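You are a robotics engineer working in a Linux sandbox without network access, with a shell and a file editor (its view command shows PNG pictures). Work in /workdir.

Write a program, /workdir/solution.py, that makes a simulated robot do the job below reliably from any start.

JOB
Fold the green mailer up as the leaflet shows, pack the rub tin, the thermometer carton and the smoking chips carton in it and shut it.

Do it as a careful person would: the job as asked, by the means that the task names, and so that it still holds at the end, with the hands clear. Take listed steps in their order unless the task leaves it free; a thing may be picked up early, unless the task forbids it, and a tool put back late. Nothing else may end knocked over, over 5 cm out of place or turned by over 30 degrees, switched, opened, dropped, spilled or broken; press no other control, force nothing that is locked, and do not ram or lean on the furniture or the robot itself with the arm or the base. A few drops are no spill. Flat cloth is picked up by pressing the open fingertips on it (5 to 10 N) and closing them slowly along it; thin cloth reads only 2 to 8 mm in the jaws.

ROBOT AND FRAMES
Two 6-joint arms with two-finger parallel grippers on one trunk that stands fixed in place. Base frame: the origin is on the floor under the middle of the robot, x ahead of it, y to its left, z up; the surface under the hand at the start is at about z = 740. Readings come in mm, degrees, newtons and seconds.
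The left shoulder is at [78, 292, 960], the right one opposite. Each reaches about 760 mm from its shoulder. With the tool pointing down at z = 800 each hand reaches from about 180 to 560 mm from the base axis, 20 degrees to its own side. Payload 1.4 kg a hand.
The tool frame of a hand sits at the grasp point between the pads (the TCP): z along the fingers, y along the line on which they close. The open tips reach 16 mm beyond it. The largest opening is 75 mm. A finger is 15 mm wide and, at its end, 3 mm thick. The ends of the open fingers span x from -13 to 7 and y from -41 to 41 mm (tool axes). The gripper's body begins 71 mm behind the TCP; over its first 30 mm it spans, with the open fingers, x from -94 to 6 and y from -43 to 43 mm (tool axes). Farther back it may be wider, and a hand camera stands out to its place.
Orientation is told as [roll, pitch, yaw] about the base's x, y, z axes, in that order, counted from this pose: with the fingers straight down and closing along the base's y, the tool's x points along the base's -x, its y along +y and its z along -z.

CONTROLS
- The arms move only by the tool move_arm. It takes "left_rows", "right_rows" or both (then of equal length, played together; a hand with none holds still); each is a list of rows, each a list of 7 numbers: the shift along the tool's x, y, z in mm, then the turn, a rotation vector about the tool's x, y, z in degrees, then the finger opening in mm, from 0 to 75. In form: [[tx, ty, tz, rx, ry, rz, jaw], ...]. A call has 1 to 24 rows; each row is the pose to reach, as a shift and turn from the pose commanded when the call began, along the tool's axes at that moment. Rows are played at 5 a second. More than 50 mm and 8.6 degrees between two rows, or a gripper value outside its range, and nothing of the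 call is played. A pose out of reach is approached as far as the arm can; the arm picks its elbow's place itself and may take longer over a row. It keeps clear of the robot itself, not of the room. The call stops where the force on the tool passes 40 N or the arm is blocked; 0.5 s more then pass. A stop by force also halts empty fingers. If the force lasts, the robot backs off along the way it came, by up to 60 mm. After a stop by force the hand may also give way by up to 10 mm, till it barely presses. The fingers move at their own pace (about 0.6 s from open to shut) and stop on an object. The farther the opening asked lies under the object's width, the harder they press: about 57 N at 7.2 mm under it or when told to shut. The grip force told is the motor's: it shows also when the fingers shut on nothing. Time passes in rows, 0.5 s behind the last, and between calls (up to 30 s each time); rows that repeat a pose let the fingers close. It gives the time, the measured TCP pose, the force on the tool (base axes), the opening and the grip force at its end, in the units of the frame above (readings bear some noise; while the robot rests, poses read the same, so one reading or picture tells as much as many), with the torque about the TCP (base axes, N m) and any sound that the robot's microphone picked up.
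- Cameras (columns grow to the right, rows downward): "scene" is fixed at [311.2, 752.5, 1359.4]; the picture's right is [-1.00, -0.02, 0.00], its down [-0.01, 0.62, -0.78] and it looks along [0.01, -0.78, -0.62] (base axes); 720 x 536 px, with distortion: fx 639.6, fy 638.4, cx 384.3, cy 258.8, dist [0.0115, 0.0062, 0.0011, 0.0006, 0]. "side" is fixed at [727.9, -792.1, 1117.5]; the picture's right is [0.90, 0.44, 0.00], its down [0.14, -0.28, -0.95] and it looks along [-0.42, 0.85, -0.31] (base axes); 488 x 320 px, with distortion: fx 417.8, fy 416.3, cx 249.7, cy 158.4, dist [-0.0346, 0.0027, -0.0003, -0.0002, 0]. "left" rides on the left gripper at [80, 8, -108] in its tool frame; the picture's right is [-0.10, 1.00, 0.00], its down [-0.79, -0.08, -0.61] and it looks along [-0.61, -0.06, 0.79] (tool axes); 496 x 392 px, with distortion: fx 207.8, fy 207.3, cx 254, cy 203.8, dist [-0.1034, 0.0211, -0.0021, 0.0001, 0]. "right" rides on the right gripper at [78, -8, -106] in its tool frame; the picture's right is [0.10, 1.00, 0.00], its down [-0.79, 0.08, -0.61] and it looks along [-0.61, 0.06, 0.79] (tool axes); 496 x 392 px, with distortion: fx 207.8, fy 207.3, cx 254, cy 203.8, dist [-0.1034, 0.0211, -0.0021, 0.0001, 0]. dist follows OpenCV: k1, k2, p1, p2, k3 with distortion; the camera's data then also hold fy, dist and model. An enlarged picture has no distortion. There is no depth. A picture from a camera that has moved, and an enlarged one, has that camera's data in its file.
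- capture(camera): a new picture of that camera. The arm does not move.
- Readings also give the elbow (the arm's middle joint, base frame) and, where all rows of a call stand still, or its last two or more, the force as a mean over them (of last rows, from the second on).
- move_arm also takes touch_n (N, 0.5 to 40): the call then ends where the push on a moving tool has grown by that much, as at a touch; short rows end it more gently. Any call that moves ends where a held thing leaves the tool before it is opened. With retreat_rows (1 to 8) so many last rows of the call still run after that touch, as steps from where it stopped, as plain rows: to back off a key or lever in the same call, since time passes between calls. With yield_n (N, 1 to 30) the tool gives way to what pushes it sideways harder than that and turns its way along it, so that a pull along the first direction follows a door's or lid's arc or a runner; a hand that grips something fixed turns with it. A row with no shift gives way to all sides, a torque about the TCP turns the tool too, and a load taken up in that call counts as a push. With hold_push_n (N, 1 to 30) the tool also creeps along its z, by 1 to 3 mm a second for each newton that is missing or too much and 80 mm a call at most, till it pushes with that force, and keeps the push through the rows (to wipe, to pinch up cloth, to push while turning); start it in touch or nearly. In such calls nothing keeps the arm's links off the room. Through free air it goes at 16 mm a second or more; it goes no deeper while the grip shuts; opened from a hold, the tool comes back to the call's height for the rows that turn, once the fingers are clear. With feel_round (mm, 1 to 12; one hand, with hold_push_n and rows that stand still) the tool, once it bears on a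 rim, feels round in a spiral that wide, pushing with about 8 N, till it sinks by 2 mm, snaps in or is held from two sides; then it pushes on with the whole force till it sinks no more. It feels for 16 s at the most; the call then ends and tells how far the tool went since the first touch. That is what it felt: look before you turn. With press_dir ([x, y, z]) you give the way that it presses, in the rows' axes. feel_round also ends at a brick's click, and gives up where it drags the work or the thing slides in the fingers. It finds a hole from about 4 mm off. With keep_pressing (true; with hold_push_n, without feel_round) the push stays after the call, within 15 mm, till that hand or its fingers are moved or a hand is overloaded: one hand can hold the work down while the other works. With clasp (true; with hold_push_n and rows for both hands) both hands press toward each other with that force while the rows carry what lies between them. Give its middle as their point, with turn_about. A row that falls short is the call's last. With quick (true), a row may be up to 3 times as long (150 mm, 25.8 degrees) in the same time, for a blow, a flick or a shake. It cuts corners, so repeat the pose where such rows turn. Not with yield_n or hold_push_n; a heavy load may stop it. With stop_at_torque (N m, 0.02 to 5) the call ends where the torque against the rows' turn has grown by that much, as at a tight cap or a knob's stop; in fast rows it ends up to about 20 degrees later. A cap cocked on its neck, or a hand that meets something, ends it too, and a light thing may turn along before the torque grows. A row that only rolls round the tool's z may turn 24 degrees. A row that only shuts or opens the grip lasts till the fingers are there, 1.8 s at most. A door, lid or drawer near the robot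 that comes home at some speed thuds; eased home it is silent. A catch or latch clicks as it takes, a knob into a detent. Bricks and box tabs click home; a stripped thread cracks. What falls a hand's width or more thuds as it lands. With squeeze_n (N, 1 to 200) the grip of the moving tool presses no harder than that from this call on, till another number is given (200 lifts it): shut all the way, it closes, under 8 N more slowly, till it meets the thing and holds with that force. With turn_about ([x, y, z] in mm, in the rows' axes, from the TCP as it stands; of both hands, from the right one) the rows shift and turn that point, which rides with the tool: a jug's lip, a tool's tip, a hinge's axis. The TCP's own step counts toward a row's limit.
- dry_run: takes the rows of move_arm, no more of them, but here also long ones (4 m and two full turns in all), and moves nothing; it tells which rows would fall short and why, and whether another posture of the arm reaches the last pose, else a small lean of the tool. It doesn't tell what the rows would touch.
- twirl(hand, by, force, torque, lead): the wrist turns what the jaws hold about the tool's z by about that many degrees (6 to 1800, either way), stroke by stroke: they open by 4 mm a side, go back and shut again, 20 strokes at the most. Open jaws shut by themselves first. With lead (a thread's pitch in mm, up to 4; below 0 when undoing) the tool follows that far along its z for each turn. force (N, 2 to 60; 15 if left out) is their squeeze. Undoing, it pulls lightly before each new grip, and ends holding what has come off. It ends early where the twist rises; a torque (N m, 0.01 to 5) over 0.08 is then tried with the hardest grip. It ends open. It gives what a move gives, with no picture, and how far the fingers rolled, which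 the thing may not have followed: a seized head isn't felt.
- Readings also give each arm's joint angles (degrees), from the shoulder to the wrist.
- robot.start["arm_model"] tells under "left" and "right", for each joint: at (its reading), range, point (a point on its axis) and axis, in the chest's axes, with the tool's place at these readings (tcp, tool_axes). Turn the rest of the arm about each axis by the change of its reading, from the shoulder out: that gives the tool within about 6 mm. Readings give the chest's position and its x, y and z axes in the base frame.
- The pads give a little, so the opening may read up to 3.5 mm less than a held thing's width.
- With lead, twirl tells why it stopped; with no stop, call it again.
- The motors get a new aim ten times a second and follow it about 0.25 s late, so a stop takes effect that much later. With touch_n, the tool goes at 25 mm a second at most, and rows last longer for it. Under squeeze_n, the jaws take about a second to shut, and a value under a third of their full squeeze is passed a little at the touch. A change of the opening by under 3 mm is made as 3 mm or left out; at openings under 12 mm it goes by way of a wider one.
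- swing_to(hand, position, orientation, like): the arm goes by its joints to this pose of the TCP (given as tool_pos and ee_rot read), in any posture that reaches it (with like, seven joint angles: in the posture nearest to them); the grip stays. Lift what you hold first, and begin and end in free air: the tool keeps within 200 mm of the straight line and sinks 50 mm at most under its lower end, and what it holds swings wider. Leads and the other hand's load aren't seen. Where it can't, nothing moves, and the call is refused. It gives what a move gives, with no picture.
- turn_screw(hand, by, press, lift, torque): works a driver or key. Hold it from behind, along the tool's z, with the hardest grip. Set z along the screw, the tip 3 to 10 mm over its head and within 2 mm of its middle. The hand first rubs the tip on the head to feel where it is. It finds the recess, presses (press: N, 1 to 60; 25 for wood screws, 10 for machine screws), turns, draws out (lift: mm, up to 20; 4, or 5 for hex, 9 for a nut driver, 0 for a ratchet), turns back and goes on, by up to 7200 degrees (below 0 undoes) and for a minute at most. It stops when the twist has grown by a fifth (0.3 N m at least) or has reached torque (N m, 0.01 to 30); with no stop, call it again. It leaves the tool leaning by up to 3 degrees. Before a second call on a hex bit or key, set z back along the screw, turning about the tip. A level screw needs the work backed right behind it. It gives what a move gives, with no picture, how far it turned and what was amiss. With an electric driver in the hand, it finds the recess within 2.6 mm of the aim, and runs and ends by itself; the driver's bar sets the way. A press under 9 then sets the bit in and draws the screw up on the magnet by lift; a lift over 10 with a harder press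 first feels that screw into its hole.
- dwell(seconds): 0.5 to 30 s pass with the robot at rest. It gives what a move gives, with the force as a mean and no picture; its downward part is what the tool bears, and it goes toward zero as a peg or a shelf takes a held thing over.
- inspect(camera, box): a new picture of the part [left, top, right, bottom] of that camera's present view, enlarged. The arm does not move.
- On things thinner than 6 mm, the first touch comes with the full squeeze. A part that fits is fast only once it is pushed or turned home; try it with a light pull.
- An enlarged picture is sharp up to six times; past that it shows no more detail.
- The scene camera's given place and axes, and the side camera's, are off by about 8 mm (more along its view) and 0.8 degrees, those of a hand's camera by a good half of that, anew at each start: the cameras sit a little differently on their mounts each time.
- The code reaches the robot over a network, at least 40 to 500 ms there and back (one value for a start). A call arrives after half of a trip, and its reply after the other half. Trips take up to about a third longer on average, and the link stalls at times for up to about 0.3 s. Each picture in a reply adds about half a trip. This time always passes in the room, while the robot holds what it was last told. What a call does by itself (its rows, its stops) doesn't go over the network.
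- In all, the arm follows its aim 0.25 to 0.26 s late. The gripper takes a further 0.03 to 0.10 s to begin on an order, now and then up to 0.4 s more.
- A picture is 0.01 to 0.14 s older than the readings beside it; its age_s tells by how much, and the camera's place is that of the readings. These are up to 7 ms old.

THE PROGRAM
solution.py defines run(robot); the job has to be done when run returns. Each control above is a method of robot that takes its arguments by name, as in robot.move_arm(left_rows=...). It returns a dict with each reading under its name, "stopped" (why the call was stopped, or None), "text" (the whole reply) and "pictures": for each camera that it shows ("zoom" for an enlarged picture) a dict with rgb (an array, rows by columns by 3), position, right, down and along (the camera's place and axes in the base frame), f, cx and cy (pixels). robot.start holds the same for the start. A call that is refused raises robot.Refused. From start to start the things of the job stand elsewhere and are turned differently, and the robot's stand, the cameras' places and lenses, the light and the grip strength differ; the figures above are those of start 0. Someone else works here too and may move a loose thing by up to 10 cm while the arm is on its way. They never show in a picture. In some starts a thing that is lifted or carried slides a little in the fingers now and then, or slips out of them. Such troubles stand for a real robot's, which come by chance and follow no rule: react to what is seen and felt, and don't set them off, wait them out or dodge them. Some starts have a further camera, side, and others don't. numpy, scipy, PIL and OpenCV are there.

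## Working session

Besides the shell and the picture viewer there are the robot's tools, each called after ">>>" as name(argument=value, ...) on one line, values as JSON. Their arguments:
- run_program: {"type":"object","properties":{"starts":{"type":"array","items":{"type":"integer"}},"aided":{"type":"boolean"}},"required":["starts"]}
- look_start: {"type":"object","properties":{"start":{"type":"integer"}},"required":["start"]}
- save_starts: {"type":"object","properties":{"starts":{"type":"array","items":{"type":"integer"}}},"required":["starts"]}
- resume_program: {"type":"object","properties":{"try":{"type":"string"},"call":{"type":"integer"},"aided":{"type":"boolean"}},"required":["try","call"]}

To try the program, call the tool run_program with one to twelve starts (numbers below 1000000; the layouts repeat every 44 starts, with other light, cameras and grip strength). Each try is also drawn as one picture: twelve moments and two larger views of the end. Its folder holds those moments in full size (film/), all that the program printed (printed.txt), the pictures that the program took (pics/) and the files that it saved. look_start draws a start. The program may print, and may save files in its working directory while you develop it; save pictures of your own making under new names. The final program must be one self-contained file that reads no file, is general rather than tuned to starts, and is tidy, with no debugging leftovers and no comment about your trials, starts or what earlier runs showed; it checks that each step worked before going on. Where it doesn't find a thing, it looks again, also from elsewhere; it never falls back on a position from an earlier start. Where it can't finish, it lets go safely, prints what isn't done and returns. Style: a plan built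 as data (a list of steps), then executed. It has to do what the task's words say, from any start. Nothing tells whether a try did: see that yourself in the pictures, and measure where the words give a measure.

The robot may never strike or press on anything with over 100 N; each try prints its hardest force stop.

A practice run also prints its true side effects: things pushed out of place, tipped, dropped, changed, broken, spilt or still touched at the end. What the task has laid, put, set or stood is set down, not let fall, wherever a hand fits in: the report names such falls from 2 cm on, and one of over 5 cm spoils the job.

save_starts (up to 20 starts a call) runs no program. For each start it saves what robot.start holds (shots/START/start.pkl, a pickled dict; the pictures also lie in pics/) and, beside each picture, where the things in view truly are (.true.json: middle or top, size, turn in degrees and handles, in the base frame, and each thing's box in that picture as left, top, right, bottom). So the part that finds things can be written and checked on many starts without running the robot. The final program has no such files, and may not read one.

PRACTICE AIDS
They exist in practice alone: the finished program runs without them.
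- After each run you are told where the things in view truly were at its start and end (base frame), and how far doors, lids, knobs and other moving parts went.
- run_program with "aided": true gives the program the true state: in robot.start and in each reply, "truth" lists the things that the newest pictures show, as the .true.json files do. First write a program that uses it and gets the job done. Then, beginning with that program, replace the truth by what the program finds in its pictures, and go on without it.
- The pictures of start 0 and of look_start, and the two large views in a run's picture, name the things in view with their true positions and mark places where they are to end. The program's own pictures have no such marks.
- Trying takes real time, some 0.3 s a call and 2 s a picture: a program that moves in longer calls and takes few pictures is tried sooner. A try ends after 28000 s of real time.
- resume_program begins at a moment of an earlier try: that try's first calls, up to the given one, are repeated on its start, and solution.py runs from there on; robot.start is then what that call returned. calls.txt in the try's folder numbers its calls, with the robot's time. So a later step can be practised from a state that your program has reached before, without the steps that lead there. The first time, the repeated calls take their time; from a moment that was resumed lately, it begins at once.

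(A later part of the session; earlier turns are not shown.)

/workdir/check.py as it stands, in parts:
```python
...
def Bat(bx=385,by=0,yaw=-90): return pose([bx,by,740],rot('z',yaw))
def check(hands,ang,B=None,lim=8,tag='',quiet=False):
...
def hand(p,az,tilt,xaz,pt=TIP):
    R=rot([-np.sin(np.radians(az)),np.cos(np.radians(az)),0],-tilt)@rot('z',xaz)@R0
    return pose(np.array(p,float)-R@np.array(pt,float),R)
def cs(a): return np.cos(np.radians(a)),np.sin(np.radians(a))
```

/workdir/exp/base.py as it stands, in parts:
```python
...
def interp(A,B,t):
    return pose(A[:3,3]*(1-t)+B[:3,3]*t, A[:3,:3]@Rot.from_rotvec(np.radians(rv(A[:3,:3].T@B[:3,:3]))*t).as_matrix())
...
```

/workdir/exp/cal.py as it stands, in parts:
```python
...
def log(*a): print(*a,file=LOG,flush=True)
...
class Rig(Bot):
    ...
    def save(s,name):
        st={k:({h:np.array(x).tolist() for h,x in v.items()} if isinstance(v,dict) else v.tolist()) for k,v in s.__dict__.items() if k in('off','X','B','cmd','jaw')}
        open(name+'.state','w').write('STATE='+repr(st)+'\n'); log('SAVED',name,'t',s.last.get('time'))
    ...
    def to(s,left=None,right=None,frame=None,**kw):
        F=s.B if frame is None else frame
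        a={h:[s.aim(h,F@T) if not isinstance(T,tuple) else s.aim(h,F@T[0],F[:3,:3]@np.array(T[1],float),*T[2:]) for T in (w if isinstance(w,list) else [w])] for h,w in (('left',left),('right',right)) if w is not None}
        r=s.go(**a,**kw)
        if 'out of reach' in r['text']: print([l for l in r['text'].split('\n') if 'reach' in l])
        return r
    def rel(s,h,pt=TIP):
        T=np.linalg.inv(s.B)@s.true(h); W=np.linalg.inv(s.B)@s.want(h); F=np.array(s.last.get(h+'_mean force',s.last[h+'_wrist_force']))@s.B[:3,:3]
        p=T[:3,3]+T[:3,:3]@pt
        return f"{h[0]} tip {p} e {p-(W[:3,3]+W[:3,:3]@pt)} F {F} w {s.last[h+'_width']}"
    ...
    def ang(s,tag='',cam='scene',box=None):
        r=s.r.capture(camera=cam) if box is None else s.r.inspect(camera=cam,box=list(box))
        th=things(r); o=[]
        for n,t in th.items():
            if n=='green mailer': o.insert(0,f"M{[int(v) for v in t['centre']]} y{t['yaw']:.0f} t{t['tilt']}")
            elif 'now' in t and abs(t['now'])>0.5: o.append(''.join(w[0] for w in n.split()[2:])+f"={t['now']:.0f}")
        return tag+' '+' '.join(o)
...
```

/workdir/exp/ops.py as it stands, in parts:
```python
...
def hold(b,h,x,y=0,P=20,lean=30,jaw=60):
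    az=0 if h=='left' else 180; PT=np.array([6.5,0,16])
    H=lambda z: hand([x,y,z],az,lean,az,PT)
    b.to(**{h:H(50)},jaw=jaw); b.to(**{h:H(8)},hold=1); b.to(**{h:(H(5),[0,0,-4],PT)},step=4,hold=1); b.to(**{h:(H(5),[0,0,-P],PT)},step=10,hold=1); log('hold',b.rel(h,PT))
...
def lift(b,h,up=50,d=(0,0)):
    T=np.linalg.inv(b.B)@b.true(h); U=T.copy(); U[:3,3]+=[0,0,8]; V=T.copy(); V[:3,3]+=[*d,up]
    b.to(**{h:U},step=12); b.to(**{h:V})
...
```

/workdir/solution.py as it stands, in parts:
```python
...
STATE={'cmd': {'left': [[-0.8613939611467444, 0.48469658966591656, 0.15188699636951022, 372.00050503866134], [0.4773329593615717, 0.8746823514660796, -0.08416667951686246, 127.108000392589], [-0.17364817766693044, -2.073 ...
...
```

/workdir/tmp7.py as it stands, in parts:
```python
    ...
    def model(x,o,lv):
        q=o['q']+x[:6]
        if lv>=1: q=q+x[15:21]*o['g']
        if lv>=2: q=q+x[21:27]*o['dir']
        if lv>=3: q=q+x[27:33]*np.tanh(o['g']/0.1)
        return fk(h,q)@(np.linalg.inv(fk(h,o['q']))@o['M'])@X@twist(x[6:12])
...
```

```bash
cd /workdir && cat exp/base.py exp/kin.py exp/cal.py exp/ops.py
```

```text
import numpy as np, pickle, time, cv2
from scipy.spatial.transform import Rotation as Rot
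np.set_printoptions(precision=1,suppress=True,linewidth=200)
R0=np.diag([-1.,1,-1])
def pose(p,R):
    T=np.eye(4); T[:3,:3]=R; T[:3,3]=p; return T
def rot(ax,deg):
    v={'x':(1,0,0),'y':(0,1,0),'z':(0,0,1)}[ax] if isinstance(ax,str) else np.array(ax)/np.linalg.norm(ax)
    return Rot.from_rotvec(np.array(v,float)*np.radians(deg)).as_matrix()
def rpy(r,p,y): return rot('z',y)@rot('y',p)@rot('x',r)@R0
def read_pose(r,s): return pose(r[s+'_tool_pos'],rpy(*r[s+'_ee_rot']))
def rv(R): return np.degrees(Rot.from_matrix(R).as_rotvec())
def interp(A,B,t):
    return pose(A[:3,3]*(1-t)+B[:3,3]*t, A[:3,:3]@Rot.from_rotvec(np.radians(rv(A[:3,:3].T@B[:3,:3]))*t).as_matrix())
class Bot:
    def __init__(s,robot):
        s.r=robot; s.last=robot.start; s.log=[]
        s.cmd={h:read_pose(robot.start,h) for h in ('left','right')}
        s.jaw={h:(0 if robot.start[h+'_width']<1 else min(75,robot.start[h+'_width'])) for h in ('left','right')}
    def meas(s,h): return read_pose(s.last,h)
    def rows(s,paths,**kw):
        n=len(next(iter(paths.values())))
        for i in range(0,n,24):
            a={}
            for h,p in paths.items():
                inv=np.linalg.inv(s.cmd[h])
                a[h+'_rows']=[[*map(float,(inv@T)[:3,3]),*map(float,rv((inv@T)[:3,:3])),float(j)] for T,j in p[i:i+24]]
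            s.last=s.r.move_arm(**a,**kw)
            if s.last['stopped']:
                print('STOP',s.last['stopped'])
                for h in paths: s.cmd[h]=s.meas(h); s.jaw[h]=paths[h][i:i+24][-1][1]
                return s.last
            for h,p in paths.items(): s.cmd[h],s.jaw[h]=p[i:i+24][-1]
        return s.last
    def path(s,h,way,step=30,turn=7,jaw=None,n=None):
        out=[]; A=s.cmd[h]; j=s.jaw[h] if jaw is None else jaw
        for B in way:
            k=n or max(1,int(np.ceil(max(np.linalg.norm(A[:3,3]-B[:3,3])/step,np.linalg.norm(rv(A[:3,:3].T@B[:3,:3]))/turn))))
            out+=[(interp(A,B,(i+1)/k),j) for i in range(k)]; A=B
        return out
    def go(s,left=None,right=None,step=30,turn=7,jaw=None,hold=0,**kw):
        ps={h:s.path(h,w if isinstance(w,list) else [w],step,turn,jaw) for h,w in (('left',left),('right',right)) if w is not None}
        n=max(map(len,ps.values()))+hold
        for h in ps: ps[h]+= [ps[h][-1]]*(n-len(ps[h]))
        return s.rows(ps,**kw)
    def show(s,h,tag=''):
        M=s.meas(h); C=s.cmd[h]
        print(tag,h,'t',s.last['time'],'pos',M[:3,3],'err',M[:3,3]-C[:3,3],rv(M[:3,:3]@C[:3,:3].T),'F',s.last.get(h+'_mean force',s.last[h+'_wrist_force']),'q',s.last[h+'_joint angles'],'w',s.last[h+'_width'])
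    def angles(s,r=None,tag=''):
        r=r or s.last
        th=r.get('truth',[]); th=th['things'] if isinstance(th,dict) else th
        o=[]
        for t in th:
            if t['name']=='green mailer': o.insert(0,f"M{t['centre']} y{t['yaw']} t{t['tilt']}")
            elif 'now' in t and abs(t['now'])>0.5: o.append(f"{t['name'][13:]}={t['now']}")
        print(tag,'; '.join(o))
    def snap(s,cam,tag='',box=None):
        r=s.r.capture(camera=cam) if box is None else s.r.inspect(camera=cam,box=list(box))
        s.angles(r,tag); return r
def strip(r): return {k:v for k,v in r.items() if k not in('pictures',)}
SG={'left':1,'right':-1}
LIM=np.array([[-148,173],[-88,118],[2,175],[-88,88],[2,178],[-118,118]],float)
def chain(h):
    s=SG[h]
    pts=np.array([[60,300*s,919],[80,300*s,960],[80,300*s,1224],[325,300*s,1284],[325,300*s,1210],[325,300*s,1210]],float)
    axs=np.array([[0,0,-s],[0,1,0],[0,1,0],[0,1,0],[s,0,0],[0,0,s]],float)
    return pts,axs
Q0=np.array([0,0,90,0,90,0.]); Q0[3]=90
def rotm(a,deg):
    t=np.radians(deg); K=np.array([[0,-a[2],a[1]],[a[2],0,-a[0]],[-a[1],a[0],0]])
    return np.eye(3)+np.sin(t)*K+(1-np.cos(t))*K@K
def fk(h,q,frames=False):
    pts,axs=chain(h); T=np.eye(4); F=[]
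    for p,a,d in zip(pts,axs,np.array(q)-Q0):
        F.append((T[:3,:3]@p+T[:3,3],T[:3,:3]@a))
        R=rotm(a,d); T=T@pose(p-R@p,R)
    T=T@pose([281,300*SG[h],1043.7],R0)
    return (T,F) if frames else T
def ik(h,T):
    s=SG[h]; R=T[:3,:3]; W=T[:3,3]+R@np.array([-44,0,-166.3])
    v=W[:2]-[60,300*s]; az=np.arctan2(v[1],v[0]); u=np.array([np.cos(az),np.sin(az),0]); n=np.array([-u[1],u[0],0])
    z=R[:,2]; d=np.array([z@u,z[2]]); d/=np.linalg.norm(d)
    J=np.array([np.hypot(*v)-20,W[2]-960])-74*d
    L1,L2=264,np.hypot(245,60); D=np.linalg.norm(J)
    c=(L1*L1+D*D-L2*L2)/(2*L1*D)
    if abs(c)>1: return None
    a1=np.arctan2(J[1],J[0])+np.arccos(c); E=L1*np.array([np.cos(a1),np.sin(a1)])
    a2=np.arctan2(*(J-E)[::-1])-np.arctan2(60,245)
    q2=90-np.degrees(a1); q3=90-np.degrees(a2)-q2
    q4=np.degrees(a2)-np.degrees(np.arctan2(d[1],d[0])); q4=(q4+180)%360-180
    q5=90+s*np.degrees(np.arcsin(z@n))
    q=np.array([-s*np.degrees(az),q2,q3,q4,q5,0.])
    Rr=fk(h,q)[:3,:3].T@R
    q[5]=-s*np.degrees(np.arctan2(Rr[1,0],Rr[0,0]))
    return q
def margin(h,T):
    q=ik(h,T)
    return -99 if q is None else float(min((q-LIM[:,0]).min(),(LIM[:,1]-q).min()))
def joints(r,h): return np.array(r[h+'_joint angles'])[[0,1,3,4,5,6]]
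LOG=open('log.txt','a')
def log(*a): print(*a,file=LOG,flush=True)
TIP=np.array([0.5,0,16.])
def things(r):
    th=r.get('truth',[]); th=th['things'] if isinstance(th,dict) else th
    return {t['name']:t for t in th}
def tips_px(p,X,g):
    out=[]
    for sy in (-1,1):
        u=project(p,X,[6,38.5*sy,16])[0]
        x0,y0=int(u[0])-25,int(u[1])-25
        w=cv2.resize(g[y0:y0+65,x0:x0+51],None,fx=4,fy=4,interpolation=cv2.INTER_CUBIC)
        thr=0.5*(np.percentile(w[-60:],10)+np.percentile(w[:60],50))
        lab,n=ndi.label(w<thr); ids,c=np.unique(lab[-1][lab[-1]>0],return_counts=True)
        m=lab==ids[c.argmax()]; ys,xs=np.nonzero(m); t=ys.min()
        out.append([x0+(xs[ys<t+6].mean()+.5)/4-.5,y0+t/4-.5])
    return np.array(out)
def hand(p,az,tilt,xaz,pt=TIP):
    """tool z leans by tilt toward azimuth az; before leaning, tool -x points to azimuth xaz."""
    R=rot([-np.sin(np.radians(az)),np.cos(np.radians(az)),0],-tilt)@rot('z',xaz)@R0
    return pose(np.array(p,float)-R@np.array(pt,float),R)
class Rig(Bot):
    def __init__(s,robot,state=None):
        super().__init__(robot); s.off={h:np.zeros(6) for h in SG}; s.n=0
        if state: s.__dict__.update({k:(dict((h,np.array(x)) for h,x in v.items()) if isinstance(v,dict) else np.array(v)) for k,v in state.items()}); s.jaw={h:float(v) for h,v in s.jaw.items()}
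        else: s.X={h:np.linalg.inv(read_pose(robot.start,h))@camT(robot.start['pictures'][h]) for h in SG}
    def save(s,name):
        st={k:({h:np.array(x).tolist() for h,x in v.items()} if isinstance(v,dict) else v.tolist()) for k,v in s.__dict__.items() if k in('off','X','B','cmd','jaw')}
        open(name+'.state','w').write('STATE='+repr(st)+'\n'); log('SAVED',name,'t',s.last.get('time'))
    def true(s,h): return fk(h,joints(s.last,h)+s.off[h])
    def aim(s,h,T,F=None,pt=TIP):
        q=ik(h,T)
        if q is None: raise RuntimeError(f'{h} out of reach {T[:3,3]}')
        if F is not None:
            P=T[:3,3]+T[:3,:3]@pt
            q=q+np.degrees(np.array([np.cross(a,P-p)@F/1000 for p,a in fk(h,q,True)[1]])/[75,75,75,12,10,9])
        q=q-s.off[h]
        if (q<LIM[:,0]+1).any() or (q>LIM[:,1]-1).any(): raise RuntimeError(f'{h} limit {T[:3,3]} {q}')
        return fk(h,q)
    def want(s,h): return fk(h,ik(h,s.cmd[h])+s.off[h])
    def to(s,left=None,right=None,frame=None,**kw):
        F=s.B if frame is None else frame
        a={h:[s.aim(h,F@T) if not isinstance(T,tuple) else s.aim(h,F@T[0],F[:3,:3]@np.array(T[1],float),*T[2:]) for T in (w if isinstance(w,list) else [w])] for h,w in (('left',left),('right',right)) if w is not None}
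        r=s.go(**a,**kw)
        if 'out of reach' in r['text']: print([l for l in r['text'].split('\n') if 'reach' in l])
        return r
    def rel(s,h,pt=TIP):
        T=np.linalg.inv(s.B)@s.true(h); W=np.linalg.inv(s.B)@s.want(h); F=np.array(s.last.get(h+'_mean force',s.last[h+'_wrist_force']))@s.B[:3,:3]
        p=T[:3,3]+T[:3,:3]@pt
        return f"{h[0]} tip {p} e {p-(W[:3,3]+W[:3,:3]@pt)} F {F} w {s.last[h+'_width']}"
    def seen(s,h,pt=TIP):
        p=s.r.capture(camera=h)['pictures'][h]
        T,n,info=fit_cam(p,np.linalg.inv(s.B)@s.true(h)@s.X[h],scales=(8,3,1.2,.7)); T=T@np.linalg.inv(s.X[h])
        return T[:3,3]+T[:3,:3]@pt,n
    def ang(s,tag='',cam='scene',box=None):
        r=s.r.capture(camera=cam) if box is None else s.r.inspect(camera=cam,box=list(box))
        th=things(r); o=[]
        for n,t in th.items():
            if n=='green mailer': o.insert(0,f"M{[int(v) for v in t['centre']]} y{t['yaw']:.0f} t{t['tilt']}")
            elif 'now' in t and abs(t['now'])>0.5: o.append(''.join(w[0] for w in n.split()[2:])+f"={t['now']:.0f}")
        return tag+' '+' '.join(o)
    def zoom(s,P,cam='scene',half=110):
        p=s.r.start['pictures'][cam] if 'pictures' in s.r.start and cam in s.r.start['pictures'] else s.pics[cam]
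        u=project(p,camT(p),(s.B@np.r_[P,1])[:3])[0]; H,W=p['rgb'].shape[:2]; hh=half*H/W
        x=np.clip(u[0],half,W-half); y=np.clip(u[1],hh,H-hh)
        return [int(x-half),int(y-hh),int(x+half),int(y+hh)]
    def calibrate(s,B0):
        s.B=B0; views=[]; c=B0[:3,3]; gs={h:[] for h in SG}
        for k,(dx,dy,z,tilt,daz,dr) in enumerate([(20,130,170,15,0,0),(0,100,110,30,-45,-30),(10,90,100,25,45,40),(-10,120,70,10,0,0)]):
            a={}
            for h,sg in SG.items():
                p=np.array([c[0]+dx,c[1]+sg*dy,740+z]); az=np.degrees(np.arctan2(p[1]-300*sg,p[0]-60))
                for extra in range(0,40,3):
                    T=hand(p,az+daz*sg*(1-extra/60),tilt+extra,az+dr*sg)
                    if margin(h,T)>6: break
                a[h]=T
            s.to(**a,frame=np.eye(4),hold=3,step=45,turn=8,jaw=75)
            for h in SG:
                p=s.r.capture(camera=h)['pictures'][h]; q=joints(s.last,h)
                T,n,info=fit_cam(p,np.linalg.inv(B0)@fk(h,q+[0,-2,1,-2,0,0])@s.X[h]); gs[h].append(p['rgb'].astype(np.float32).max(2))
                log('view',h,n,info and info['n'])
                if n>300: views.append((h,q,T))
        tp={h:tips_px(p,s.X[h],np.max(gs[h],0)) for h in SG}
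        def res(x):
            B=B0@twist([x[0],x[1],0,0,0,x[2]]); R=[]
            for i,h in enumerate(SG):
                o=x[3+12*i:9+12*i]; m=x[9+12*i:15+12*i]; X=s.X[h]@twist(m)
                R+=[*((o-[0,-2,1,-2,0,0])/[.5,1,1.5,1.5,1,2]),*(m[:3]/4),*(m[3:]/.45)]
                R+=list(((project(p,X,[[6.3,-39.1,16],[6.3,39.1,16]])-tp[h])/.4).ravel())
                for hh,q,T in views:
                    if hh==h:
                        E=np.linalg.inv(fk(h,q+o))@B@T@np.linalg.inv(X); R+=[*(E[:3,3]/.9),*(rv(E[:3,:3])/.3)]
            return np.array(R)
        f=least_squares(res,np.zeros(27),loss='soft_l1'); x=f.x
        s.B=B0@twist([x[0],x[1],0,0,0,x[2]])
        for i,h in enumerate(SG): s.off[h]=x[3+12*i:9+12*i]; s.X[h]=s.X[h]@twist(x[9+12*i:15+12*i])
        log('cal',x,'rms',np.std(f.fun),np.abs(f.fun).max())
def truthB(r):
    m=things(r)['green mailer']; return pose([*m['centre'][:2],740],rot('z',m['yaw']))
def cs(a): return np.cos(np.radians(a)),np.sin(np.radians(a))
def fix(b,h,pt=TIP):
    p=b.r.capture(camera=h)['pictures'][h]; A=b.true(h)
    T,n,info=fit_cam(p,np.linalg.inv(b.B)@A@b.X[h],scales=(15,8,3,1.2,.7)); T=T@np.linalg.inv(b.X[h])
    B=A@np.linalg.inv(T); R=rot('z',np.degrees(np.arctan2(B[1,0]-B[0,1],B[0,0]+B[1,1])))
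    new=pose((A@np.r_[pt,1])[:3]-R@(T@np.r_[pt,1])[:3],R)
    log('  fix',h,n,new[:3,3]-b.B[:3,3],rv(b.B[:3,:3].T@B[:3,:3]))
    if n>150: b.B=new
def where(b,h,pt=TIP): return (np.linalg.inv(b.B)@b.true(h)@np.r_[pt,1])[:3]
def pinch(b,h,E,az,xaz,lift,gap=1.5,P=24,S=8,verbose=True):
    u=np.r_[cs(az),0]; sg=np.sign(np.r_[cs(xaz+90),0]@u)
    OU=np.array([.5,37.5*sg,16]); IN=np.array([.5,-39*sg,16])
    goal=np.r_[E,0]+gap*u
    O=lambda p,z: hand([p[0],p[1],z],az,-4,xaz,OU)
    b.to(**{h:O(goal,45)},jaw=75); b.to(**{h:O(goal,9)},hold=3); fix(b,h,OU)
    p=goal.copy()
    for k in range(3):
        b.to(**{h:O(p,8)},hold=2); e=where(b,h,OU)-goal; log('  aim',e)
        if np.hypot(*e[:2])<1: break
        p[:2]-=e[:2]
    q=p-76.3*u
    I=lambda t,f: (hand([q[0],q[1],5.5],az,t,xaz,IN),[0,0,-f],IN)
    b.to(**{h:[I(-4,0),I(-4,4)]},hold=1,step=4); log('  down',b.rel(h,IN),where(b,h,OU))
    b.to(**{h:I(-3,P)},hold=1,step=10)
    b.to(**{h:I(-3,P)},hold=1,jaw=45,squeeze_n=S); log('  shut',b.rel(h,IN),b.ang(cam=h))
    for ts in np.array_split(np.arange(3,lift+1,3),3):
        b.to(**{h:[I(t,P) for t in ts]},hold=1,turn=4); log('  ',ts[-1],b.rel(h,IN),b.ang(cam=h))
    return I,u,q,IN
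def hold(b,h,x,y=0,P=20,lean=30,jaw=60):
    az=0 if h=='left' else 180; PT=np.array([6.5,0,16])
    H=lambda z: hand([x,y,z],az,lean,az,PT)
    b.to(**{h:H(50)},jaw=jaw); b.to(**{h:H(8)},hold=1); b.to(**{h:(H(5),[0,0,-4],PT)},step=4,hold=1); b.to(**{h:(H(5),[0,0,-P],PT)},step=10,hold=1); log('hold',b.rel(h,PT))
def stick(p,az,tilt): return hand(p,az,tilt,az-90)
def pin(b,h,x,y,P=20,az=40,lean=35,xaz=30):
    if h=='right': az,xaz=180-az,180-xaz
    PT=np.array([6.5,0,16]); H=lambda z: hand([x,y,z],az,lean,xaz,PT)
    b.to(**{h:H(60)},jaw=0); b.to(**{h:H(9)},hold=1); b.to(**{h:(H(5),[0,0,-4],PT)},step=4); b.to(**{h:(H(5),[0,0,-P],PT)},step=10,hold=1); log('pin',b.rel(h,PT))
def lift(b,h,up=50,d=(0,0)):
    T=np.linalg.inv(b.B)@b.true(h); U=T.copy(); U[:3,3]+=[0,0,8]; V=T.copy(); V[:3,3]+=[*d,up]
    b.to(**{h:U},step=12); b.to(**{h:V})
def wing_grasp(s,th,w,psi=15,g=42,wp=None,r=128,back=0):
    c,sn=cs(th); er=np.array([0,c,sn]); n=np.array([0,-sn,c]); X=np.array([s,0,0.])
    eo=lambda w: X*cs(w)[0]+n*cs(w)[1]
    z=-eo(w)*cs(psi)[0]+er*cs(psi)[1]; x=-(er*cs(psi)[0]+eo(w)*cs(psi)[1])
    return pose(np.array([82*s,51.5,1.5])+r*er+g*eo(w if wp is None else wp)-back*z,np.stack([x,np.cross(z,x),z],1))
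```

```bash
cd /workdir && cat exp/vis.py exp/model.py check.py mock.py exp/e10.py exp/e9.py; cat tmp1.py
```

```text
from scipy.optimize import least_squares
from scipy.spatial import cKDTree
from scipy import ndimage as ndi
HALF=[(0,-112.6),(4,-113.4),(7.4,-115.6),(9.7,-119),(10.5,-123),(91,-123),(91,-121.3),(112.6,-119.6),(137.5,-105.5),(137.5,-59),(133.8,-55.1),(133.8,-53),(165.4,-53),(165.4,-49.2),(240.5,-45.9),(240.5,45.9),(165.4,49.2),(165.4,53),(133.8,53),(133.8,55.1),(137.5,59),(137.5,105.5),(112.6,119.6),(91,121.3),(91,123.7),(82.8,123.7),(82.8,125.4),(96.7,128.4),(110.4,134.8),(127.8,148.7),(144.2,168.8),(144.2,194.8),(83,217),(83,223.7),(77.8,223.7),(77.2,268.4),(75.7,276),(71.4,282.7),(65,287),(57.3,288.6),(0,288.6)]
OUT=np.array(HALF+[(-x,y) for x,y in HALF[-2:0:-1]],float)
def dense(poly,step):
    P=[];N=[]
    for a,b in zip(poly,np.roll(poly,-1,0)):
        L=np.linalg.norm(b-a); k=max(1,int(round(L/step))); t=(b-a)/L
        for i in range(k): P.append(a+(b-a)*(i+.5)/k); N.append([t[1],-t[0]])
    return np.array(P),np.array(N)
def camK(p):
    return np.array([[p['f'],0,p['cx']],[0,p.get('fy',p['f']),p['cy']],[0,0,1.]]), np.array(p.get('dist',np.zeros(5)),float)
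def camT(p):
    u,_,vt=np.linalg.svd(np.stack([p['right'],p['down'],p['along']],1)); return pose(p['position'],u@vt)
def project(p,T,P):
    K,d=camK(p); Q=(np.asarray(P,float).reshape(-1,3)-T[:3,3])@T[:3,:3]
    z=np.maximum(Q[:,2],1); x,y=Q[:,0]/z,Q[:,1]/z; r2=np.minimum(x*x+y*y,4)
    k=1+d[0]*r2+d[1]*r2*r2+d[4]*r2**3
    xd=x*k+2*d[2]*x*y+d[3]*(r2+2*x*x); yd=y*k+d[2]*(r2+2*y*y)+2*d[3]*x*y
    return np.stack([K[0,0]*xd+K[0,2],K[1,1]*yd+K[1,2]],1)
def rays(p,uv):
    K,d=camK(p)
    x=cv2.undistortPointsIter(np.asarray(uv,float).reshape(-1,1,2),K,d,None,None,(3,30,1e-9)).reshape(-1,2)
    return np.c_[x,np.ones(len(x))]
def greenness(rgb):
    f=cv2.GaussianBlur(rgb.astype(np.float32),(0,0),0.7)
    return (f[...,1]-0.75*f[...,0]-0.25*f[...,2])/(f.sum(2)/3+20)
def twist(x): return pose(x[:3],Rot.from_rotvec(np.radians(x[3:6])).as_matrix())
def edge_points(p):
    g=greenness(p['rgb']); m=(g>0.2).astype(np.uint8)
    cs,_=cv2.findContours(m,cv2.RETR_EXTERNAL,cv2.CHAIN_APPROX_NONE)
    cs=[c[:,0] for c in cs if cv2.contourArea(c)>1500]
    if not cs: return np.zeros((0,2)),np.zeros((0,2))
    uv=np.vstack(cs).astype(float); H,W=m.shape
    uv=uv[(uv[:,0]>3)&(uv[:,1]>3)&(uv[:,0]<W-4)&(uv[:,1]<H-4)]
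    sm=cv2.GaussianBlur(m.astype(np.float32),(0,0),2); gy,gx=np.gradient(sm)
    at=lambda im,q: ndi.map_coordinates(im,[q[...,1],q[...,0]],order=1,mode='nearest')
    n=-np.stack([at(gx,uv),at(gy,uv)],1); n/=np.linalg.norm(n,axis=1,keepdims=True)+1e-9
    f=p['rgb'].astype(np.float32); lin=f[...,1]-0.75*f[...,0]-0.25*f[...,2]; lum=f.mean(2)
    ts=np.arange(-3,3.01,.5); q=uv[:,None]+ts[None,:,None]*n[:,None]
    pr=at(lin,q); hi=pr[:,:2].mean(1); lo=pr[:,-2:].mean(1)
    fr=np.clip((pr-lo[:,None])/np.maximum(hi-lo,1)[:,None],0,1)
    off=-3.25+0.5*fr.sum(1)
    ok=(at(lum,uv+5*n)>0.62*at(lum,uv-4*n))&(hi-lo>6)
    return (uv+off[:,None]*n)[ok],n[ok]
OP,ON=dense(OUT,1.0); OT=cKDTree(OP)
def fit_cam(p,T0,scales=(40,20,8,3,1.2,0.7)):
    uv,n=edge_points(p); d=rays(p,uv); d2=rays(p,uv+n); T=T0.copy()
    def hit(T,d):
        w=d@T[:3,:3].T; t=(3-T[2,3])/np.minimum(w[:,2],-1e-3); return T[:2,3]+w[:,:2]*t[:,None],t
    for s in scales:
        for it in range(4):
            P,t=hit(T,d); nn=hit(T,d2)[0]-P
            tg=np.c_[-n[:,1],n[:,0]]; tt=hit(T,rays(p,uv+tg))[0]-P; nrm=np.c_[tt[:,1],-tt[:,0]]; nrm*=np.sign((nrm*nn).sum(1))[:,None]; nrm/=np.linalg.norm(nrm,axis=1,keepdims=True)+1e-9
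            dd,ii=cKDTree(np.c_[OP,ON*s]).query(np.c_[P,nrm*s])
            mmpx=np.maximum(np.abs((nn*nrm).sum(1)),1e-3)
            ok=(t<700)&((nrm*ON[ii]).sum(1)>0.6)&(np.linalg.norm(P-OP[ii],axis=1)<3*s*np.maximum(mmpx,1)+1)
            if ok.sum()<30: return T,0,None
            def res(x):
                Q,_=hit(T@twist(x),d[ok]); return ((Q-OP[ii[ok]])*ON[ii[ok]]).sum(1)/mmpx[ok]
            r0=res(np.zeros(6)); J=np.stack([(res(np.eye(6)[k]*1e-3)-r0)/1e-3 for k in range(6)],1)
            w=1/(1+(r0/s)**2); A=J.T@(J*w[:,None]); 
            x=-np.linalg.solve(A+np.diag([1,1,1,9,9,9])*s*s*0.02,J.T@(w*r0)); T=T@twist(x)
    inl=np.abs(r0)<1.0
    return T,int(inl.sum()),dict(A=A,rms=float(np.std(r0[inl])),n=len(uv),uv=uv,P=hit(T,d[ok])[0],ii=ii[ok],r=r0,mmpx=mmpx[ok])
def _mir(P): return [(-x,y) for x,y in P[::-1]]
def _sym(P): return P+_mir(P)
# name: parent, hinge point, outward direction, outline in the flat blank
PANELS={'base':(None,None,None,_sym([(93.2,-51.5),(93.2,51.5)])),
 'fw':('base',(0,-51.5),(0,-1),_sym([(90,-123),(90,-51.5)])),
 'bw':('base',(0,51.5),(0,1),_sym([(90,51.5),(90,122.5)])),
 'l':('bw',(0,122.5),(0,1),_sym([(82,122.5),(82,222.2)])),
 'tf':('l',(0,222.2),(0,1),_sym([(77.7,222.2),(77.2,268.4),(75.7,276),(71.4,282.7),(65,287),(57.3,288.6)]))}
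for _s,_n in ((1,'r'),(-1,'l')):
    for _k,_par,_x,_P in (('fe','fw',90,[(90,-121.3),(112.6,-119.6),(137.5,-105.5),(137.5,-59),(133.8,-55.1),(90,-55.1)]),
      ('be','bw',90,[(90,55.1),(133.8,55.1),(137.5,59),(137.5,105.5),(112.6,119.6),(90,121.3)]),
      ('lw','l',82,[(82,125.2),(96.7,128.4),(110.4,134.8),(127.8,148.7),(144.2,168.8),(144.2,194.8),(82,217.3)]),
      ('ow','base',93.2,[(93.2,-53),(164.3,-53),(164.3,53),(93.2,53)]),
      ('wt',_n+'ow',164.3,[(164.3,-49.2),(171.2,-49),(171.2,49),(164.3,49.2)]),
      ('iw',_n+'wt',171.2,[(171.2,-49),(240.5,-45.9),(240.5,45.9),(171.2,49)])):
        PANELS[_n+_k]=(_par,(_s*_x,0),(_s,0),_P if _s>0 else _mir(_P))
def frames(ang):
    F={'base':np.eye(4)}
    for n,(par,p,u,_) in PANELS.items():
        if par:
            R=rotm(np.array([u[1],-u[0],0.]),ang.get(n,0)); c=np.array([*p,1.5]); F[n]=F[par]@pose(c-R@c,R)
    return F
# offline clearance checker: hand point cloud against panels, table, shelf and the other hand
import numpy as np,cv2
for f in ('base','kin','vis','model'): exec(open(f'/workdir/exp/{f}.py').read())
def cloud(jaw):
    P=[];L=[]
    for z in np.r_[16:-60:-4.]:
        x0=np.interp(z,[-60,-50,-35,16],[-95,-95,-58,-5.5]); t=np.interp(z,[-60,-53,-12,16],[26,26,6.5,3.2])
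        for x in np.linspace(x0,6.5,int((6.5-x0)/7)+2):
            for s in (-1,1):
                for y in (0,t): P.append([x,s*(jaw/2+y),z]); L.append('tip' if z>2 else 'finger')
    for x in np.linspace(-95,6,11):
        for y in np.linspace(-42,42,9):
            for z in (-60,-71,-83):
                if z!=-71 or x in(-95,6) or abs(y)==42: P.append([x,y,z]); L.append('plate')
    for z in np.r_[-90:-200:-12.]:
        for a in np.r_[0:6.28:.4]: r=29 if z>-140 else 36; P.append([-44+r*np.cos(a),r*np.sin(a),z]); L.append('wrist')
    for x in np.r_[-10:80:10.]: P.append([x,0,-117]); L.append('stick')
    for x in (76,98):
        for y in (-19,0,19):
            for z in (-106,-128): P.append([x,y,z]); L.append('cam')
    return np.array(P,float),np.array(L)
SPH=np.random.default_rng(0).normal(size=(40,3)); SPH/=np.linalg.norm(SPH,axis=1)[:,None]
def body(h,T,jaw,B):
    P,L=cloud(jaw); P=P@T[:3,:3].T+T[:3,3]; q=ik(h,B@T)
    if q is not None:
        F=fk(h,q,True)[1]; iB=np.linalg.inv(B); j4,el=[(iB@np.r_[F[i][0],1])[:3] for i in (3,2)]
        for t in (0,.25,.5): P=np.vstack([P,j4+(el-j4)*t+SPH*38]); L=np.r_[L,['arm']*len(SPH)]
    return P,L,q
def pdist(P,F,poly):
    Q=(P-F[:3,3])@F[:3,:3]; A=np.array(poly,float); D=np.roll(A,-1,0)-A
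    t=np.clip(((Q[:,None,:2]-A)*D).sum(2)/(D*D).sum(1),0,1); d=np.linalg.norm(Q[:,None,:2]-A-t[...,None]*D,axis=2).min(1)
    cr=D[:,0]*(Q[:,None,1]-A[:,1])-D[:,1]*(Q[:,None,0]-A[:,0]); d[(cr>=0).all(1)|(cr<=0).all(1)]=0
    return np.hypot(d,Q[:,2]-1.5)-1.5
def Bat(bx=385,by=0,yaw=-90): return pose([bx,by,740],rot('z',yaw))
def check(hands,ang,B=None,lim=8,tag='',quiet=False):
    B=Bat() if B is None else B; Fs=frames(ang); o=[]; C={}
    for h,(T,jaw) in hands.items():
        P,L,q=body(h,T,jaw,B); C[h]=(P,L); m=margin(h,B@T)
        o.append(f"{h[0].upper()}"+(f" q{np.round(q).astype(int).tolist()}" if q is not None and (m<8 or not quiet) else '')+(' !!LIMIT' if m<3 else ''))
        W=P@B[:3,:3].T+B[:3,3]
        D={n:pdist(P,Fs[n],PANELS[n][3]) for n in PANELS}; D['table']=P[:,2]
        D['shelf']=np.linalg.norm(np.maximum(np.c_[W[:,0]-170,np.abs(W[:,2]-842)-28,np.abs(W[:,1])-420],0),axis=1)-10
        for n,d in D.items():
            k=d[L!='tip'].argmin(); 
            if d[L!='tip'][k]<lim and not(L[L!='tip'][k]=='finger' and n in('table','base') and d[L!='tip'][k]>2): o.append(f"{n}:{L[L!='tip'][k]}={d[L!='tip'][k]:.0f}")
    if len(C)==2:
        d,i=cKDTree(C['left'][0]).query(C['right'][0]); k=d.argmin()
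        if d[k]<30: o.append(f"HANDS {C['left'][1][i[k]]}-{C['right'][1][k]}={d[k]:.0f}")
    print(tag,' '.join(o)); return C
def draw(hands,ang,B=None,views=((0,89),(0,10),(90,5)),S=0.9,size=420):
    B=Bat() if B is None else B; Fs=frames(ang); ims=[]
    for az,el in views:
        R=rot('x',el-90)@rot('z',-az); im=np.full((size,size,3),255,np.uint8)
        px=lambda P: np.int32(((np.array(P)-[0,0,70])@R.T)[:,:2]*[S,-S]+size/2)
        for n,F in Fs.items(): cv2.polylines(im,[px([(F@[x,y,1.5,1])[:3] for x,y in PANELS[n][3]])],True,(0,130,0),1,16)
        for h,(T,jaw) in hands.items():
            for u in px(body(h,T,jaw,B)[0]): cv2.circle(im,tuple(map(int,u)),1,(200,0,0) if h=='left' else (0,0,200),-1)
        ims.append(im)
    return np.hstack(ims)
TIP=np.array([0.5,0,16.])
def hand(p,az,tilt,xaz,pt=TIP):
    R=rot([-np.sin(np.radians(az)),np.cos(np.radians(az)),0],-tilt)@rot('z',xaz)@R0
    return pose(np.array(p,float)-R@np.array(pt,float),R)
def cs(a): return np.cos(np.radians(a)),np.sin(np.radians(a))
# dry check of solution.py with an ideal arm: reports IK/limit/row errors only
import sys,numpy as np,os
os.chdir('/tmp'); open('log.txt','w').close()
exec(open('/workdir/solution.py').read())
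class Mock:
    def __init__(s):
        s.T={h:np.array(STATE['cmd'][h]) for h in SG}; s.w=dict(STATE['jaw']); s.t=0; s.start=s.rep(); s.m=99
    def rep(s):
        r={'stopped':None,'text':'','time':s.t,'truth':[]}
        for h in SG:
            e=Rot.from_matrix(s.T[h][:3,:3]@R0.T).as_euler('xyz',degrees=True); q=ik(h,s.T[h])
            r.update({h+'_tool_pos':s.T[h][:3,3],h+'_ee_rot':e,h+'_width':s.w[h],h+'_wrist_force':[0,0,0],h+'_gripper_force':0,h+'_joint angles':np.insert(q,2,0)})
        return r
    def move_arm(s,**k):
        for h in SG:
            A=s.T[h]; q0=ik(h,A)
            for row in k.get(h+'_rows',[]):
                T=A@twist(np.array(row[:6])); q=ik(h,T)
                if margin(h,T)<1: print('BAD',h,T[:3,3],q)
                elif np.abs(q-q0).max()>25: print('JUMP',h,T[:3,3],q0,q)
                s.T[h]=T; s.w[h]=row[6]; q0=q if q is not None else q0
        return s.rep()
    def capture(s,**k): return s.rep()
    inspect=dwell=capture
def fix(*a,**k): pass
run(Mock()); print('mock ok')
def run(robot):
    b=Rig(robot,STATE)
    pin(b,'left',-50,0)
    I,u,q,IN=pinch(b,'right',[110,120],90,180,48,S=7)
    b.to(right=I(48,8),jaw=75,hold=1); log(b.rel('right',IN),b.ang(cam='right'))
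    b.to(right=[hand([q[0]+5,q[1]-20,30],90,48,180,IN),hand([170,40,70],120,48,130,IN)],step=15)
    b.to(right=[stick([180,150,70],160,62),stick([170,158,12],160,62)],jaw=0,hold=2); log(b.rel('right'),b.ang(cam='right'))
    b.save('g')
    def W(a,r=130,x=85,d=5):
        c,s=cs(a); return stick([x,51.5+r*c+d*s,1.5+r*s-d*c],np.interp(a,[20,170],[160,178]),np.interp(a,[90,170],[62,45]))
    b.to(right=stick([90,178,10],160,62),step=12,hold=1); log(b.rel('right'),b.ang(cam='right'))
    a0=10
    for a in (35,60,95):
        b.to(right=[W(t) for t in np.linspace(a0,a,5)],step=15,hold=1); a0=a; log(a,b.rel('right'),b.ang(cam='right'),b.ang(cam='side'))
    b.to(right=[W(t) for t in np.linspace(95,35,8)],step=20,hold=1); log(b.rel('right'),b.rel('left'),b.ang(cam='right'))
    lift(b,'left',50,(-120,0)); hold(b,'left',-200); log(b.ang(cam='right'))
    b.save('h'); a0=35
    for a in (90,120,150,165,175):
        b.to(right=[W(t) for t in np.linspace(a0,a,5)],step=15,hold=1); a0=a; log(a,b.rel('right'),b.ang(cam='right'),b.ang(cam='side'))
    b.to(right=[W(t) for t in np.linspace(175,70,12)],step=20,hold=1); log(b.rel('right'),b.rel('left'),b.ang())
    b.to(right=stick([190,100,125],170,62)); log(b.ang(cam='right'),b.ang(cam='side'))
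    b.save('i')
def run(robot):
    b=Rig(robot,STATE)
    def S(a,r=52,t=20):
        c,s=np.cos(np.radians(a)),np.sin(np.radians(a))
        return hand([171.2+r*c,-15,1.5+r*s],180,t,90)
    b.to(right=[hand([240,-15,100],180,10,90),hand([145,-15,100],180,0,90),S(125,t=0)],jaw=0)
    for a in (45,5):
        b.to(right=[S(x,t=0) for x in np.linspace(125,a,6)],hold=2,step=10); log(a,b.rel('right'),b.ang(cam='right'))
        b.to(right=[S(x,t=0) for x in np.linspace(a,125,6)],hold=2,step=10); log('  back',b.rel('right'),b.ang(cam='right'))
    b.to(right=hand([145,-15,110],180,0,90),left=[hand([-30,0,40],30,25,60),hand([-170,-20,90],30,25,60)])
    IN=np.array([0.5,-39,16]); OU=np.array([0.5,37.5,16])
    O=lambda y,z,t: hand([35,y,z],90,t,180,OU)
    b.to(right=O(-130,40,7),jaw=75)
    b.to(right=O(-130,6,7),hold=3); log(b.rel('right',OU),b.seen('right',OU))
    b.to(right=(O(-128,3,7),[0,0,-2],OU),hold=1,step=4); log(b.rel('right',OU),b.seen('right',OU))
    b.to(right=(O(-119,3,7),[0,0,-2],OU),hold=2,step=4); log(b.rel('right',OU),b.seen('right',OU),b.ang(cam='right'))
    p=(np.linalg.inv(b.B)@b.true('right')@np.r_[IN,1])[:3]; log(p)
    I=lambda t,f: (hand([35,p[1],7],90,t,180,IN),[0,0,-f],IN)
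    b.to(right=I(2,15),hold=2,step=8); log(b.rel('right',IN),b.seen('right',IN),b.seen('right',OU))
    b.to(right=I(2,15),hold=6,jaw=50,squeeze_n=10); log(b.rel('right',IN),b.seen('right',IN),b.ang(cam='right'))
    for t in (-5,-12,-20,-26,-30):
        b.to(right=I(t,16),hold=2,turn=3); log(t,b.rel('right',IN),b.ang(cam='right'),b.ang(cam='side') if t==-20 else '')
    b.to(right=I(-30,5),hold=3,jaw=75); log(b.rel('right',IN),b.ang(cam='right'))
    b.to(right=hand([35,p[1]-10,60],90,-20,180,IN),hold=2); log(b.rel('right',IN),b.ang(cam='right'))
    b.save('e')
from check import *
src=open('exp/ops.py').read(); exec(src[src.index('def wing_grasp'):])
for psi in (15,30):
  for th,w in ((25,20),(45,20),(70,15),(90,10),(110,0),(130,-8),(150,-15),(172,-22)):
    check({'left':(wing_grasp(-1,th,w,psi),3)},{'bw':th,'llw':w},tag=f'{psi} {th}')
```

View /workdir/start0/pics/000_scene.png

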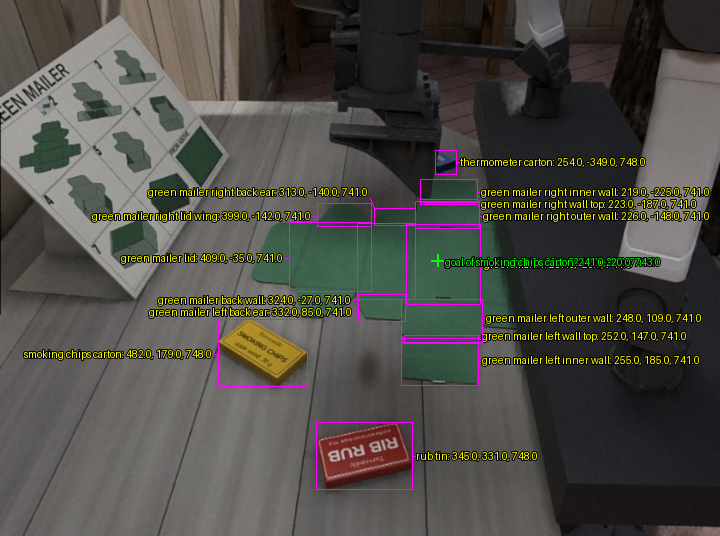

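```bash
cd /workdir && cat runs/022_start16/log.txt | cut -c1-170 | head -32; grep -n "" runs/022_start16/calls.txt | sed -n '1,3p;30,48p' | cut -c1-110; ls runs/022_start16; cat > tmp1.py <<'E'
from check import *
def W(a,r=195,x=55):
    c,s=cs(a); az=np.interp(a,[13,90,170],[155,165,178]); tilt=np.interp(a,[13,90,130,170],[60,60,50,35]); xaz=np.interp(a,[13,70,130,170],[75,90,150,178])
    T=hand([0,0,0],az,tilt,xaz); k=T[:3,2]@[0,-s,c]; d=6+max(0,-k)/abs(T[0,2])*(77.5-x)
    return hand([x,51.5+r*c+d*s,1.5+r*s-d*c],az,tilt,xaz)
PT=np.array([6.5,0,16])
for bx in (385,300):
  for a in (10,30,50,70,90,105,115,130,150,172):
    if bx<350 and a>115: break
    L=hand([-60,-20,3],25,40,10,PT) if a<=115 else hand([-200,0,3],0,30,0,PT)
    check({'right':(W(a),0),'left':(L,0)},{'bw':a},B=Bat(bx),tag=f'{a}')
E
python3 tmp1.py
```

```text
pin l tip [-56.7  -5.4   2.5] e [49.9 79.7 58. ] F [-1.3 -2.  24.1] w 0.0
  fix right 914 [-1.2  0.4  3.8] [ 0.1 -0.1  0.2]
  aim [-1.1 -0.3  8.8]
  aim [-0.3 -0.   8.3]
  down r tip [109.3  46.    6.6] e [-2.   2.2 12.7] F [-0.1 -1.8  4.2] w 74.9 [109.1 122.3   1.7]
  shut r tip [108.5  45.2   3. ] e [-6.7 16.2 65.7] F [-0.9 -1.4 23.2] w 72.7  M[384, 6, 741] y-92 t0
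   18 r tip [109.   40.3   0.2] e [-22.2  58.8  56.5] F [-1.2  1.  23.1] w 70.8  M[384, 6, 741] y-92 t0 rbe=9 bw=19
   33 r tip [110.6  37.8  -2.1] e [-33.7  80.4  61.6] F [-0.5  0.2 23.4] w 69.6  M[384, 6, 741] y-92 t0 rbe=10 bw=35
   48 r tip [111.9  38.4  -3.9] e [-42.3  88.4  72.8] F [-1.3 -0.3 24.3] w 68.0  M[384, 6, 741] y-92 t0 rbe=10 bw=51
r tip [107.7  45.2   2.5] e [-15.5  28.5  28.8] F [0.9 0.4 8.2] w 74.5  M[384, 6, 741] y-92 t0 bw=13
r tip [170.  159.8  15.6] e [0.  1.8 3.6] F [ 0.4 -2.6  1.6] w 18.1  M[384, 6, 741] y-92 t0 bw=13
SAVED g t 49.8
r tip [100.6 180.4   9.3] e [10.6  2.4 -0.7] F [ 2.6 -1.2  1.3] w 0.0  M[390, 7, 741] y-89 t0 rlw=3 bw=18 l=-1
35 r tip [ 93.1 156.9  51.9] e [  8.1  -4.  -20.1] F [ 1.3  1.8 -3.7] w 0.0  M[392, 7, 741] y-87 t0 rlw=24 bw=34 l=-1  M[392, 7, 741] y-87 t0 rlw=24 bw=34 l=-1
60 r tip [ 92.7 123.1  91.3] e [  7.7   2.2 -20.3] F [ 0.3  3.  -4. ] w 0.0  M[392, 7, 741] y-87 t0 rlw=44 bw=51 l=1  M[392, 7, 741] y-87 t0 rlw=44 bw=51 l=1
95 r tip [ 86.3  47.2 130.8] e [ 1.3  2.1 -0.6] F [-0.9  1.1 -0.8] w 0.0  M[392, 7, 741] y-87 t0 bw=16 rlw=32  M[392, 7, 741] y-87 t0 bw=16 rlw=32
r tip [ 84.1 157.4  73. ] e [-0.9 -3.5  1.1] F [-0.1 -2.3  1.3] w 0.0 l tip [-52.2   2.5   3. ] e [49.6 82.9 60.6] F [-1.4 -1.4 22.9] w 0.0  M[392, 7, 741] y-87 t0 rlw=32
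hold l tip [-204.4   -6.8    0.5] e [17.4 37.8 33.7] F [-0.2 -3.  19.5] w 59.6
 M[389, 9, 742] y-87 t0 rlw=32 l=-1 bw=17
SAVED h t 71.9
90 r tip [ 86.4  58.2 128.2] e [ 1.4  1.7 -3.3] F [ 0.2  1.  -1.1] w 0.0  M[389, 9, 742] y-87 t0 rlw=32 bw=17  M[389, 9, 742] y-87 t0 rlw=32 bw=17
120 r tip [ 84.5  -8.  117.1] e [-0.5  1.2  0.5] F [0.5 1.4 0.1] w 0.0  M[389, 9, 742] y-87 t0  M[389, 9, 742] y-87 t0
150 r tip [ 86.1 -57.2  73.8] e [1.1 1.4 3. ] F [ 1.  -0.4  0.2] w 0.0  M[389, 9, 742] y-87 t0  M[389, 9, 742] y-87 t0
165 r tip [ 86.  -71.3  43.5] e [1.  1.5 3.5] F [ 0.6 -0.3  0. ] w 0.0  M[389, 9, 742] y-87 t0  M[389, 9, 742] y-87 t0
175 r tip [ 84.5 -76.4  20.5] e [-0.5  1.2  2.7] F [ 0.8  2.3 -0.8] w 0.0  M[389, 9, 742] y-87 t0  M[389, 9, 742] y-87 t0
r tip [ 84.1  98.9 123.6] e [-0.9 -1.8  1.7] F [ 0.5 -3.2 -0.5] w 0.0 l tip [-199.1   -6.8    3.4] e [17.1 37.4 34.2] F [-0.3 -3.6 19.9] w 59.6  M[389, 9, 742] y-87 t0 rl
 M[389, 9, 742] y-87 t0 rlw=32  M[389, 9, 742] y-87 t0 rlw=32
SAVED i t 92.2
1:1 2.0 s move_arm
2:2 2.0 s capture
3:3 2.2 s capture
30:30 40.7 s move_arm
31:31 40.8 s capture
32:32 42.2 s move_arm
33:33 42.3 s capture
34:34 45.8 s move_arm
35:35 49.8 s move_arm
36:36 49.9 s capture
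37:37 52.1 s move_arm
38:38 52.2 s capture
39:39 54.0 s move_arm
40:40 54.1 s capture
41:41 54.2 s capture
42:42 56.0 s move_arm
43:43 56.1 s capture
44:44 56.2 s capture
45:45 58.9 s move_arm
46:46 58.9 s capture
47:47 59.1 s capture
48:48 61.5 s move_arm
calls.txt
film
film.png
g.state
h.state
i.state
log.txt
pics
printed.txt
solution.py
10 R q[9, 77, 54, 5, 44, 43] l:finger=7 tf:finger=-1 L q[34, 28, 136, -20, 71, -40]
30 R q[9, 66, 60, 12, 43, 39] tf:finger=-1 L q[34, 28, 136, -20, 71, -40]
50 R q[10, 52, 72, 15, 41, 34] tf:finger=-1 L q[34, 28, 136, -20, 71, -40]
70 R q[11, 37, 88, 15, 40, 30] tf:finger=-1 L q[34, 28, 136, -20, 71, -40]
90 R q[14, 22, 105, 13, 41, 13] tf:finger=-1 L q[34, 28, 136, -20, 71, -40]
105 R q[18, 12, 115, 16, 44, -1] tf:finger=-1 L q[34, 28, 136, -20, 71, -40] l:plate=7
115 R q[21, 6, 122, 16, 47, -9] tf:finger=-1 L q[34, 28, 136, -20, 71, -40] l:plate=-1 llw:plate=-1
130 R q[27, 1, 132, 13, 51, -20] tf:finger=2 L q[9, 30, 121, 23, 60, -79]
150 R q[36, 0, 141, 8, 60, -29] L q[9, 30, 121, 23, 60, -79]
172 R q[44, 11, 146, -4, 67, -38] L q[9, 30, 121, 23, 60, -79]
10 R q[11, 60, 92, -17, 45, 45] l:finger=7 tf:finger=-1 L q[45, 20, 153, -31, 77, -31]
30 R q[11, 48, 96, -8, 44, 41] tf:finger=-1 L q[45, 20, 153, -31, 77, -31]
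50 R q[12, 35, 103, -1, 43, 36] tf:finger=-1 L q[45, 20, 153, -31, 77, -31]
70 R q[13, 21, 114, 4, 42, 33] tf:finger=-1 L q[45, 20, 153, -31, 77, -31]
90 R q[18, 5, 127, 5, 43, 17] tf:finger=-1 L q[45, 20, 153, -31, 77, -31]
105 R q[24, -6, 135, 10, 48, 5] tf:finger=-1 L q[45, 20, 153, -31, 77, -31] l:plate=7
115 R q[29, -12, 140, 11, 52, -2] tf:finger=-1 L q[45, 20, 153, -31, 77, -31] l:plate=-1 llw:plate=-1
```

```bash
cd /workdir && cat > exp/e11.py <<'E'
def W(a,r=195,x=55,dz=0):
    c,s=cs(a); az=np.interp(a,[13,90,170],[155,165,178]); tilt=np.interp(a,[13,90,130,170],[60,60,50,35]); xaz=np.interp(a,[13,70,130,170],[75,90,150,178])
    T=hand([0,0,0],az,tilt,xaz); k=T[:3,2]@[0,-s,c]; d=6+max(0,-k)/abs(T[0,2])*22
    return hand([x,51.5+r*c+d*s,max(7,1.5+r*s-d*c)],az,tilt,xaz)
def run(robot):
    b=Rig(robot,STATE)
    b.to(right=[hand([175,240,20],155,60,75),W(7,x=110)],jaw=0,hold=1); log(b.rel('right'),b.ang(cam='right'))
    b.to(right=W(7),step=12,hold=1); log(b.rel('right'),b.ang(cam='right'))
    a0=7
    for a in (30,60,90,108):
        b.to(right=[W(t) for t in np.linspace(a0,a,5)],step=20,hold=1); a0=a; log(a,b.rel('right'),b.ang(cam='right'),b.ang(cam='side') if a==90 else '')
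    b.to(right=[W(t) for t in np.linspace(108,45,8)],step=25,hold=1); log(b.rel('right'),b.rel('left'),b.ang(cam='right'))
    lift(b,'left',50,(-120,0)); hold(b,'left',-200); log(b.ang(cam='right'))
    b.save('h'); a0=45
    for a in (90,120,150,165,174):
        b.to(right=[W(t) for t in np.linspace(a0,a,5)],step=20,hold=1); a0=a; log(a,b.rel('right'),b.ang(cam='right'),b.ang(cam='left'))
    b.to(right=[W(t) for t in np.linspace(174,75,12)],step=25,hold=1); log(b.rel('right'),b.rel('left'),b.ang())
    b.to(right=W(75,x=180)); log(b.ang(cam='right'),b.ang(cam='side'))
    b.save('i')
E
cat > mkx.sh <<'E'
#!/bin/bash
# usage: mkx.sh statefile expfile
cd /workdir; ./mk.sh exp/base.py exp/kin.py exp/vis.py exp/model.py exp/cal.py exp/ops.py "$@" && python3 mock.py | tail -${N:-8}
E
cat > lg.sh <<'E'
#!/bin/bash
cd /workdir; d=$(ls -d runs/* | tail -1); echo $d; cut -c1-${1:-200} $d/log.txt
E
chmod +x mkx.sh lg.sh; ./mkx.sh runs/022_start16/g.state exp/e11.py
```

```text
mock ok
```

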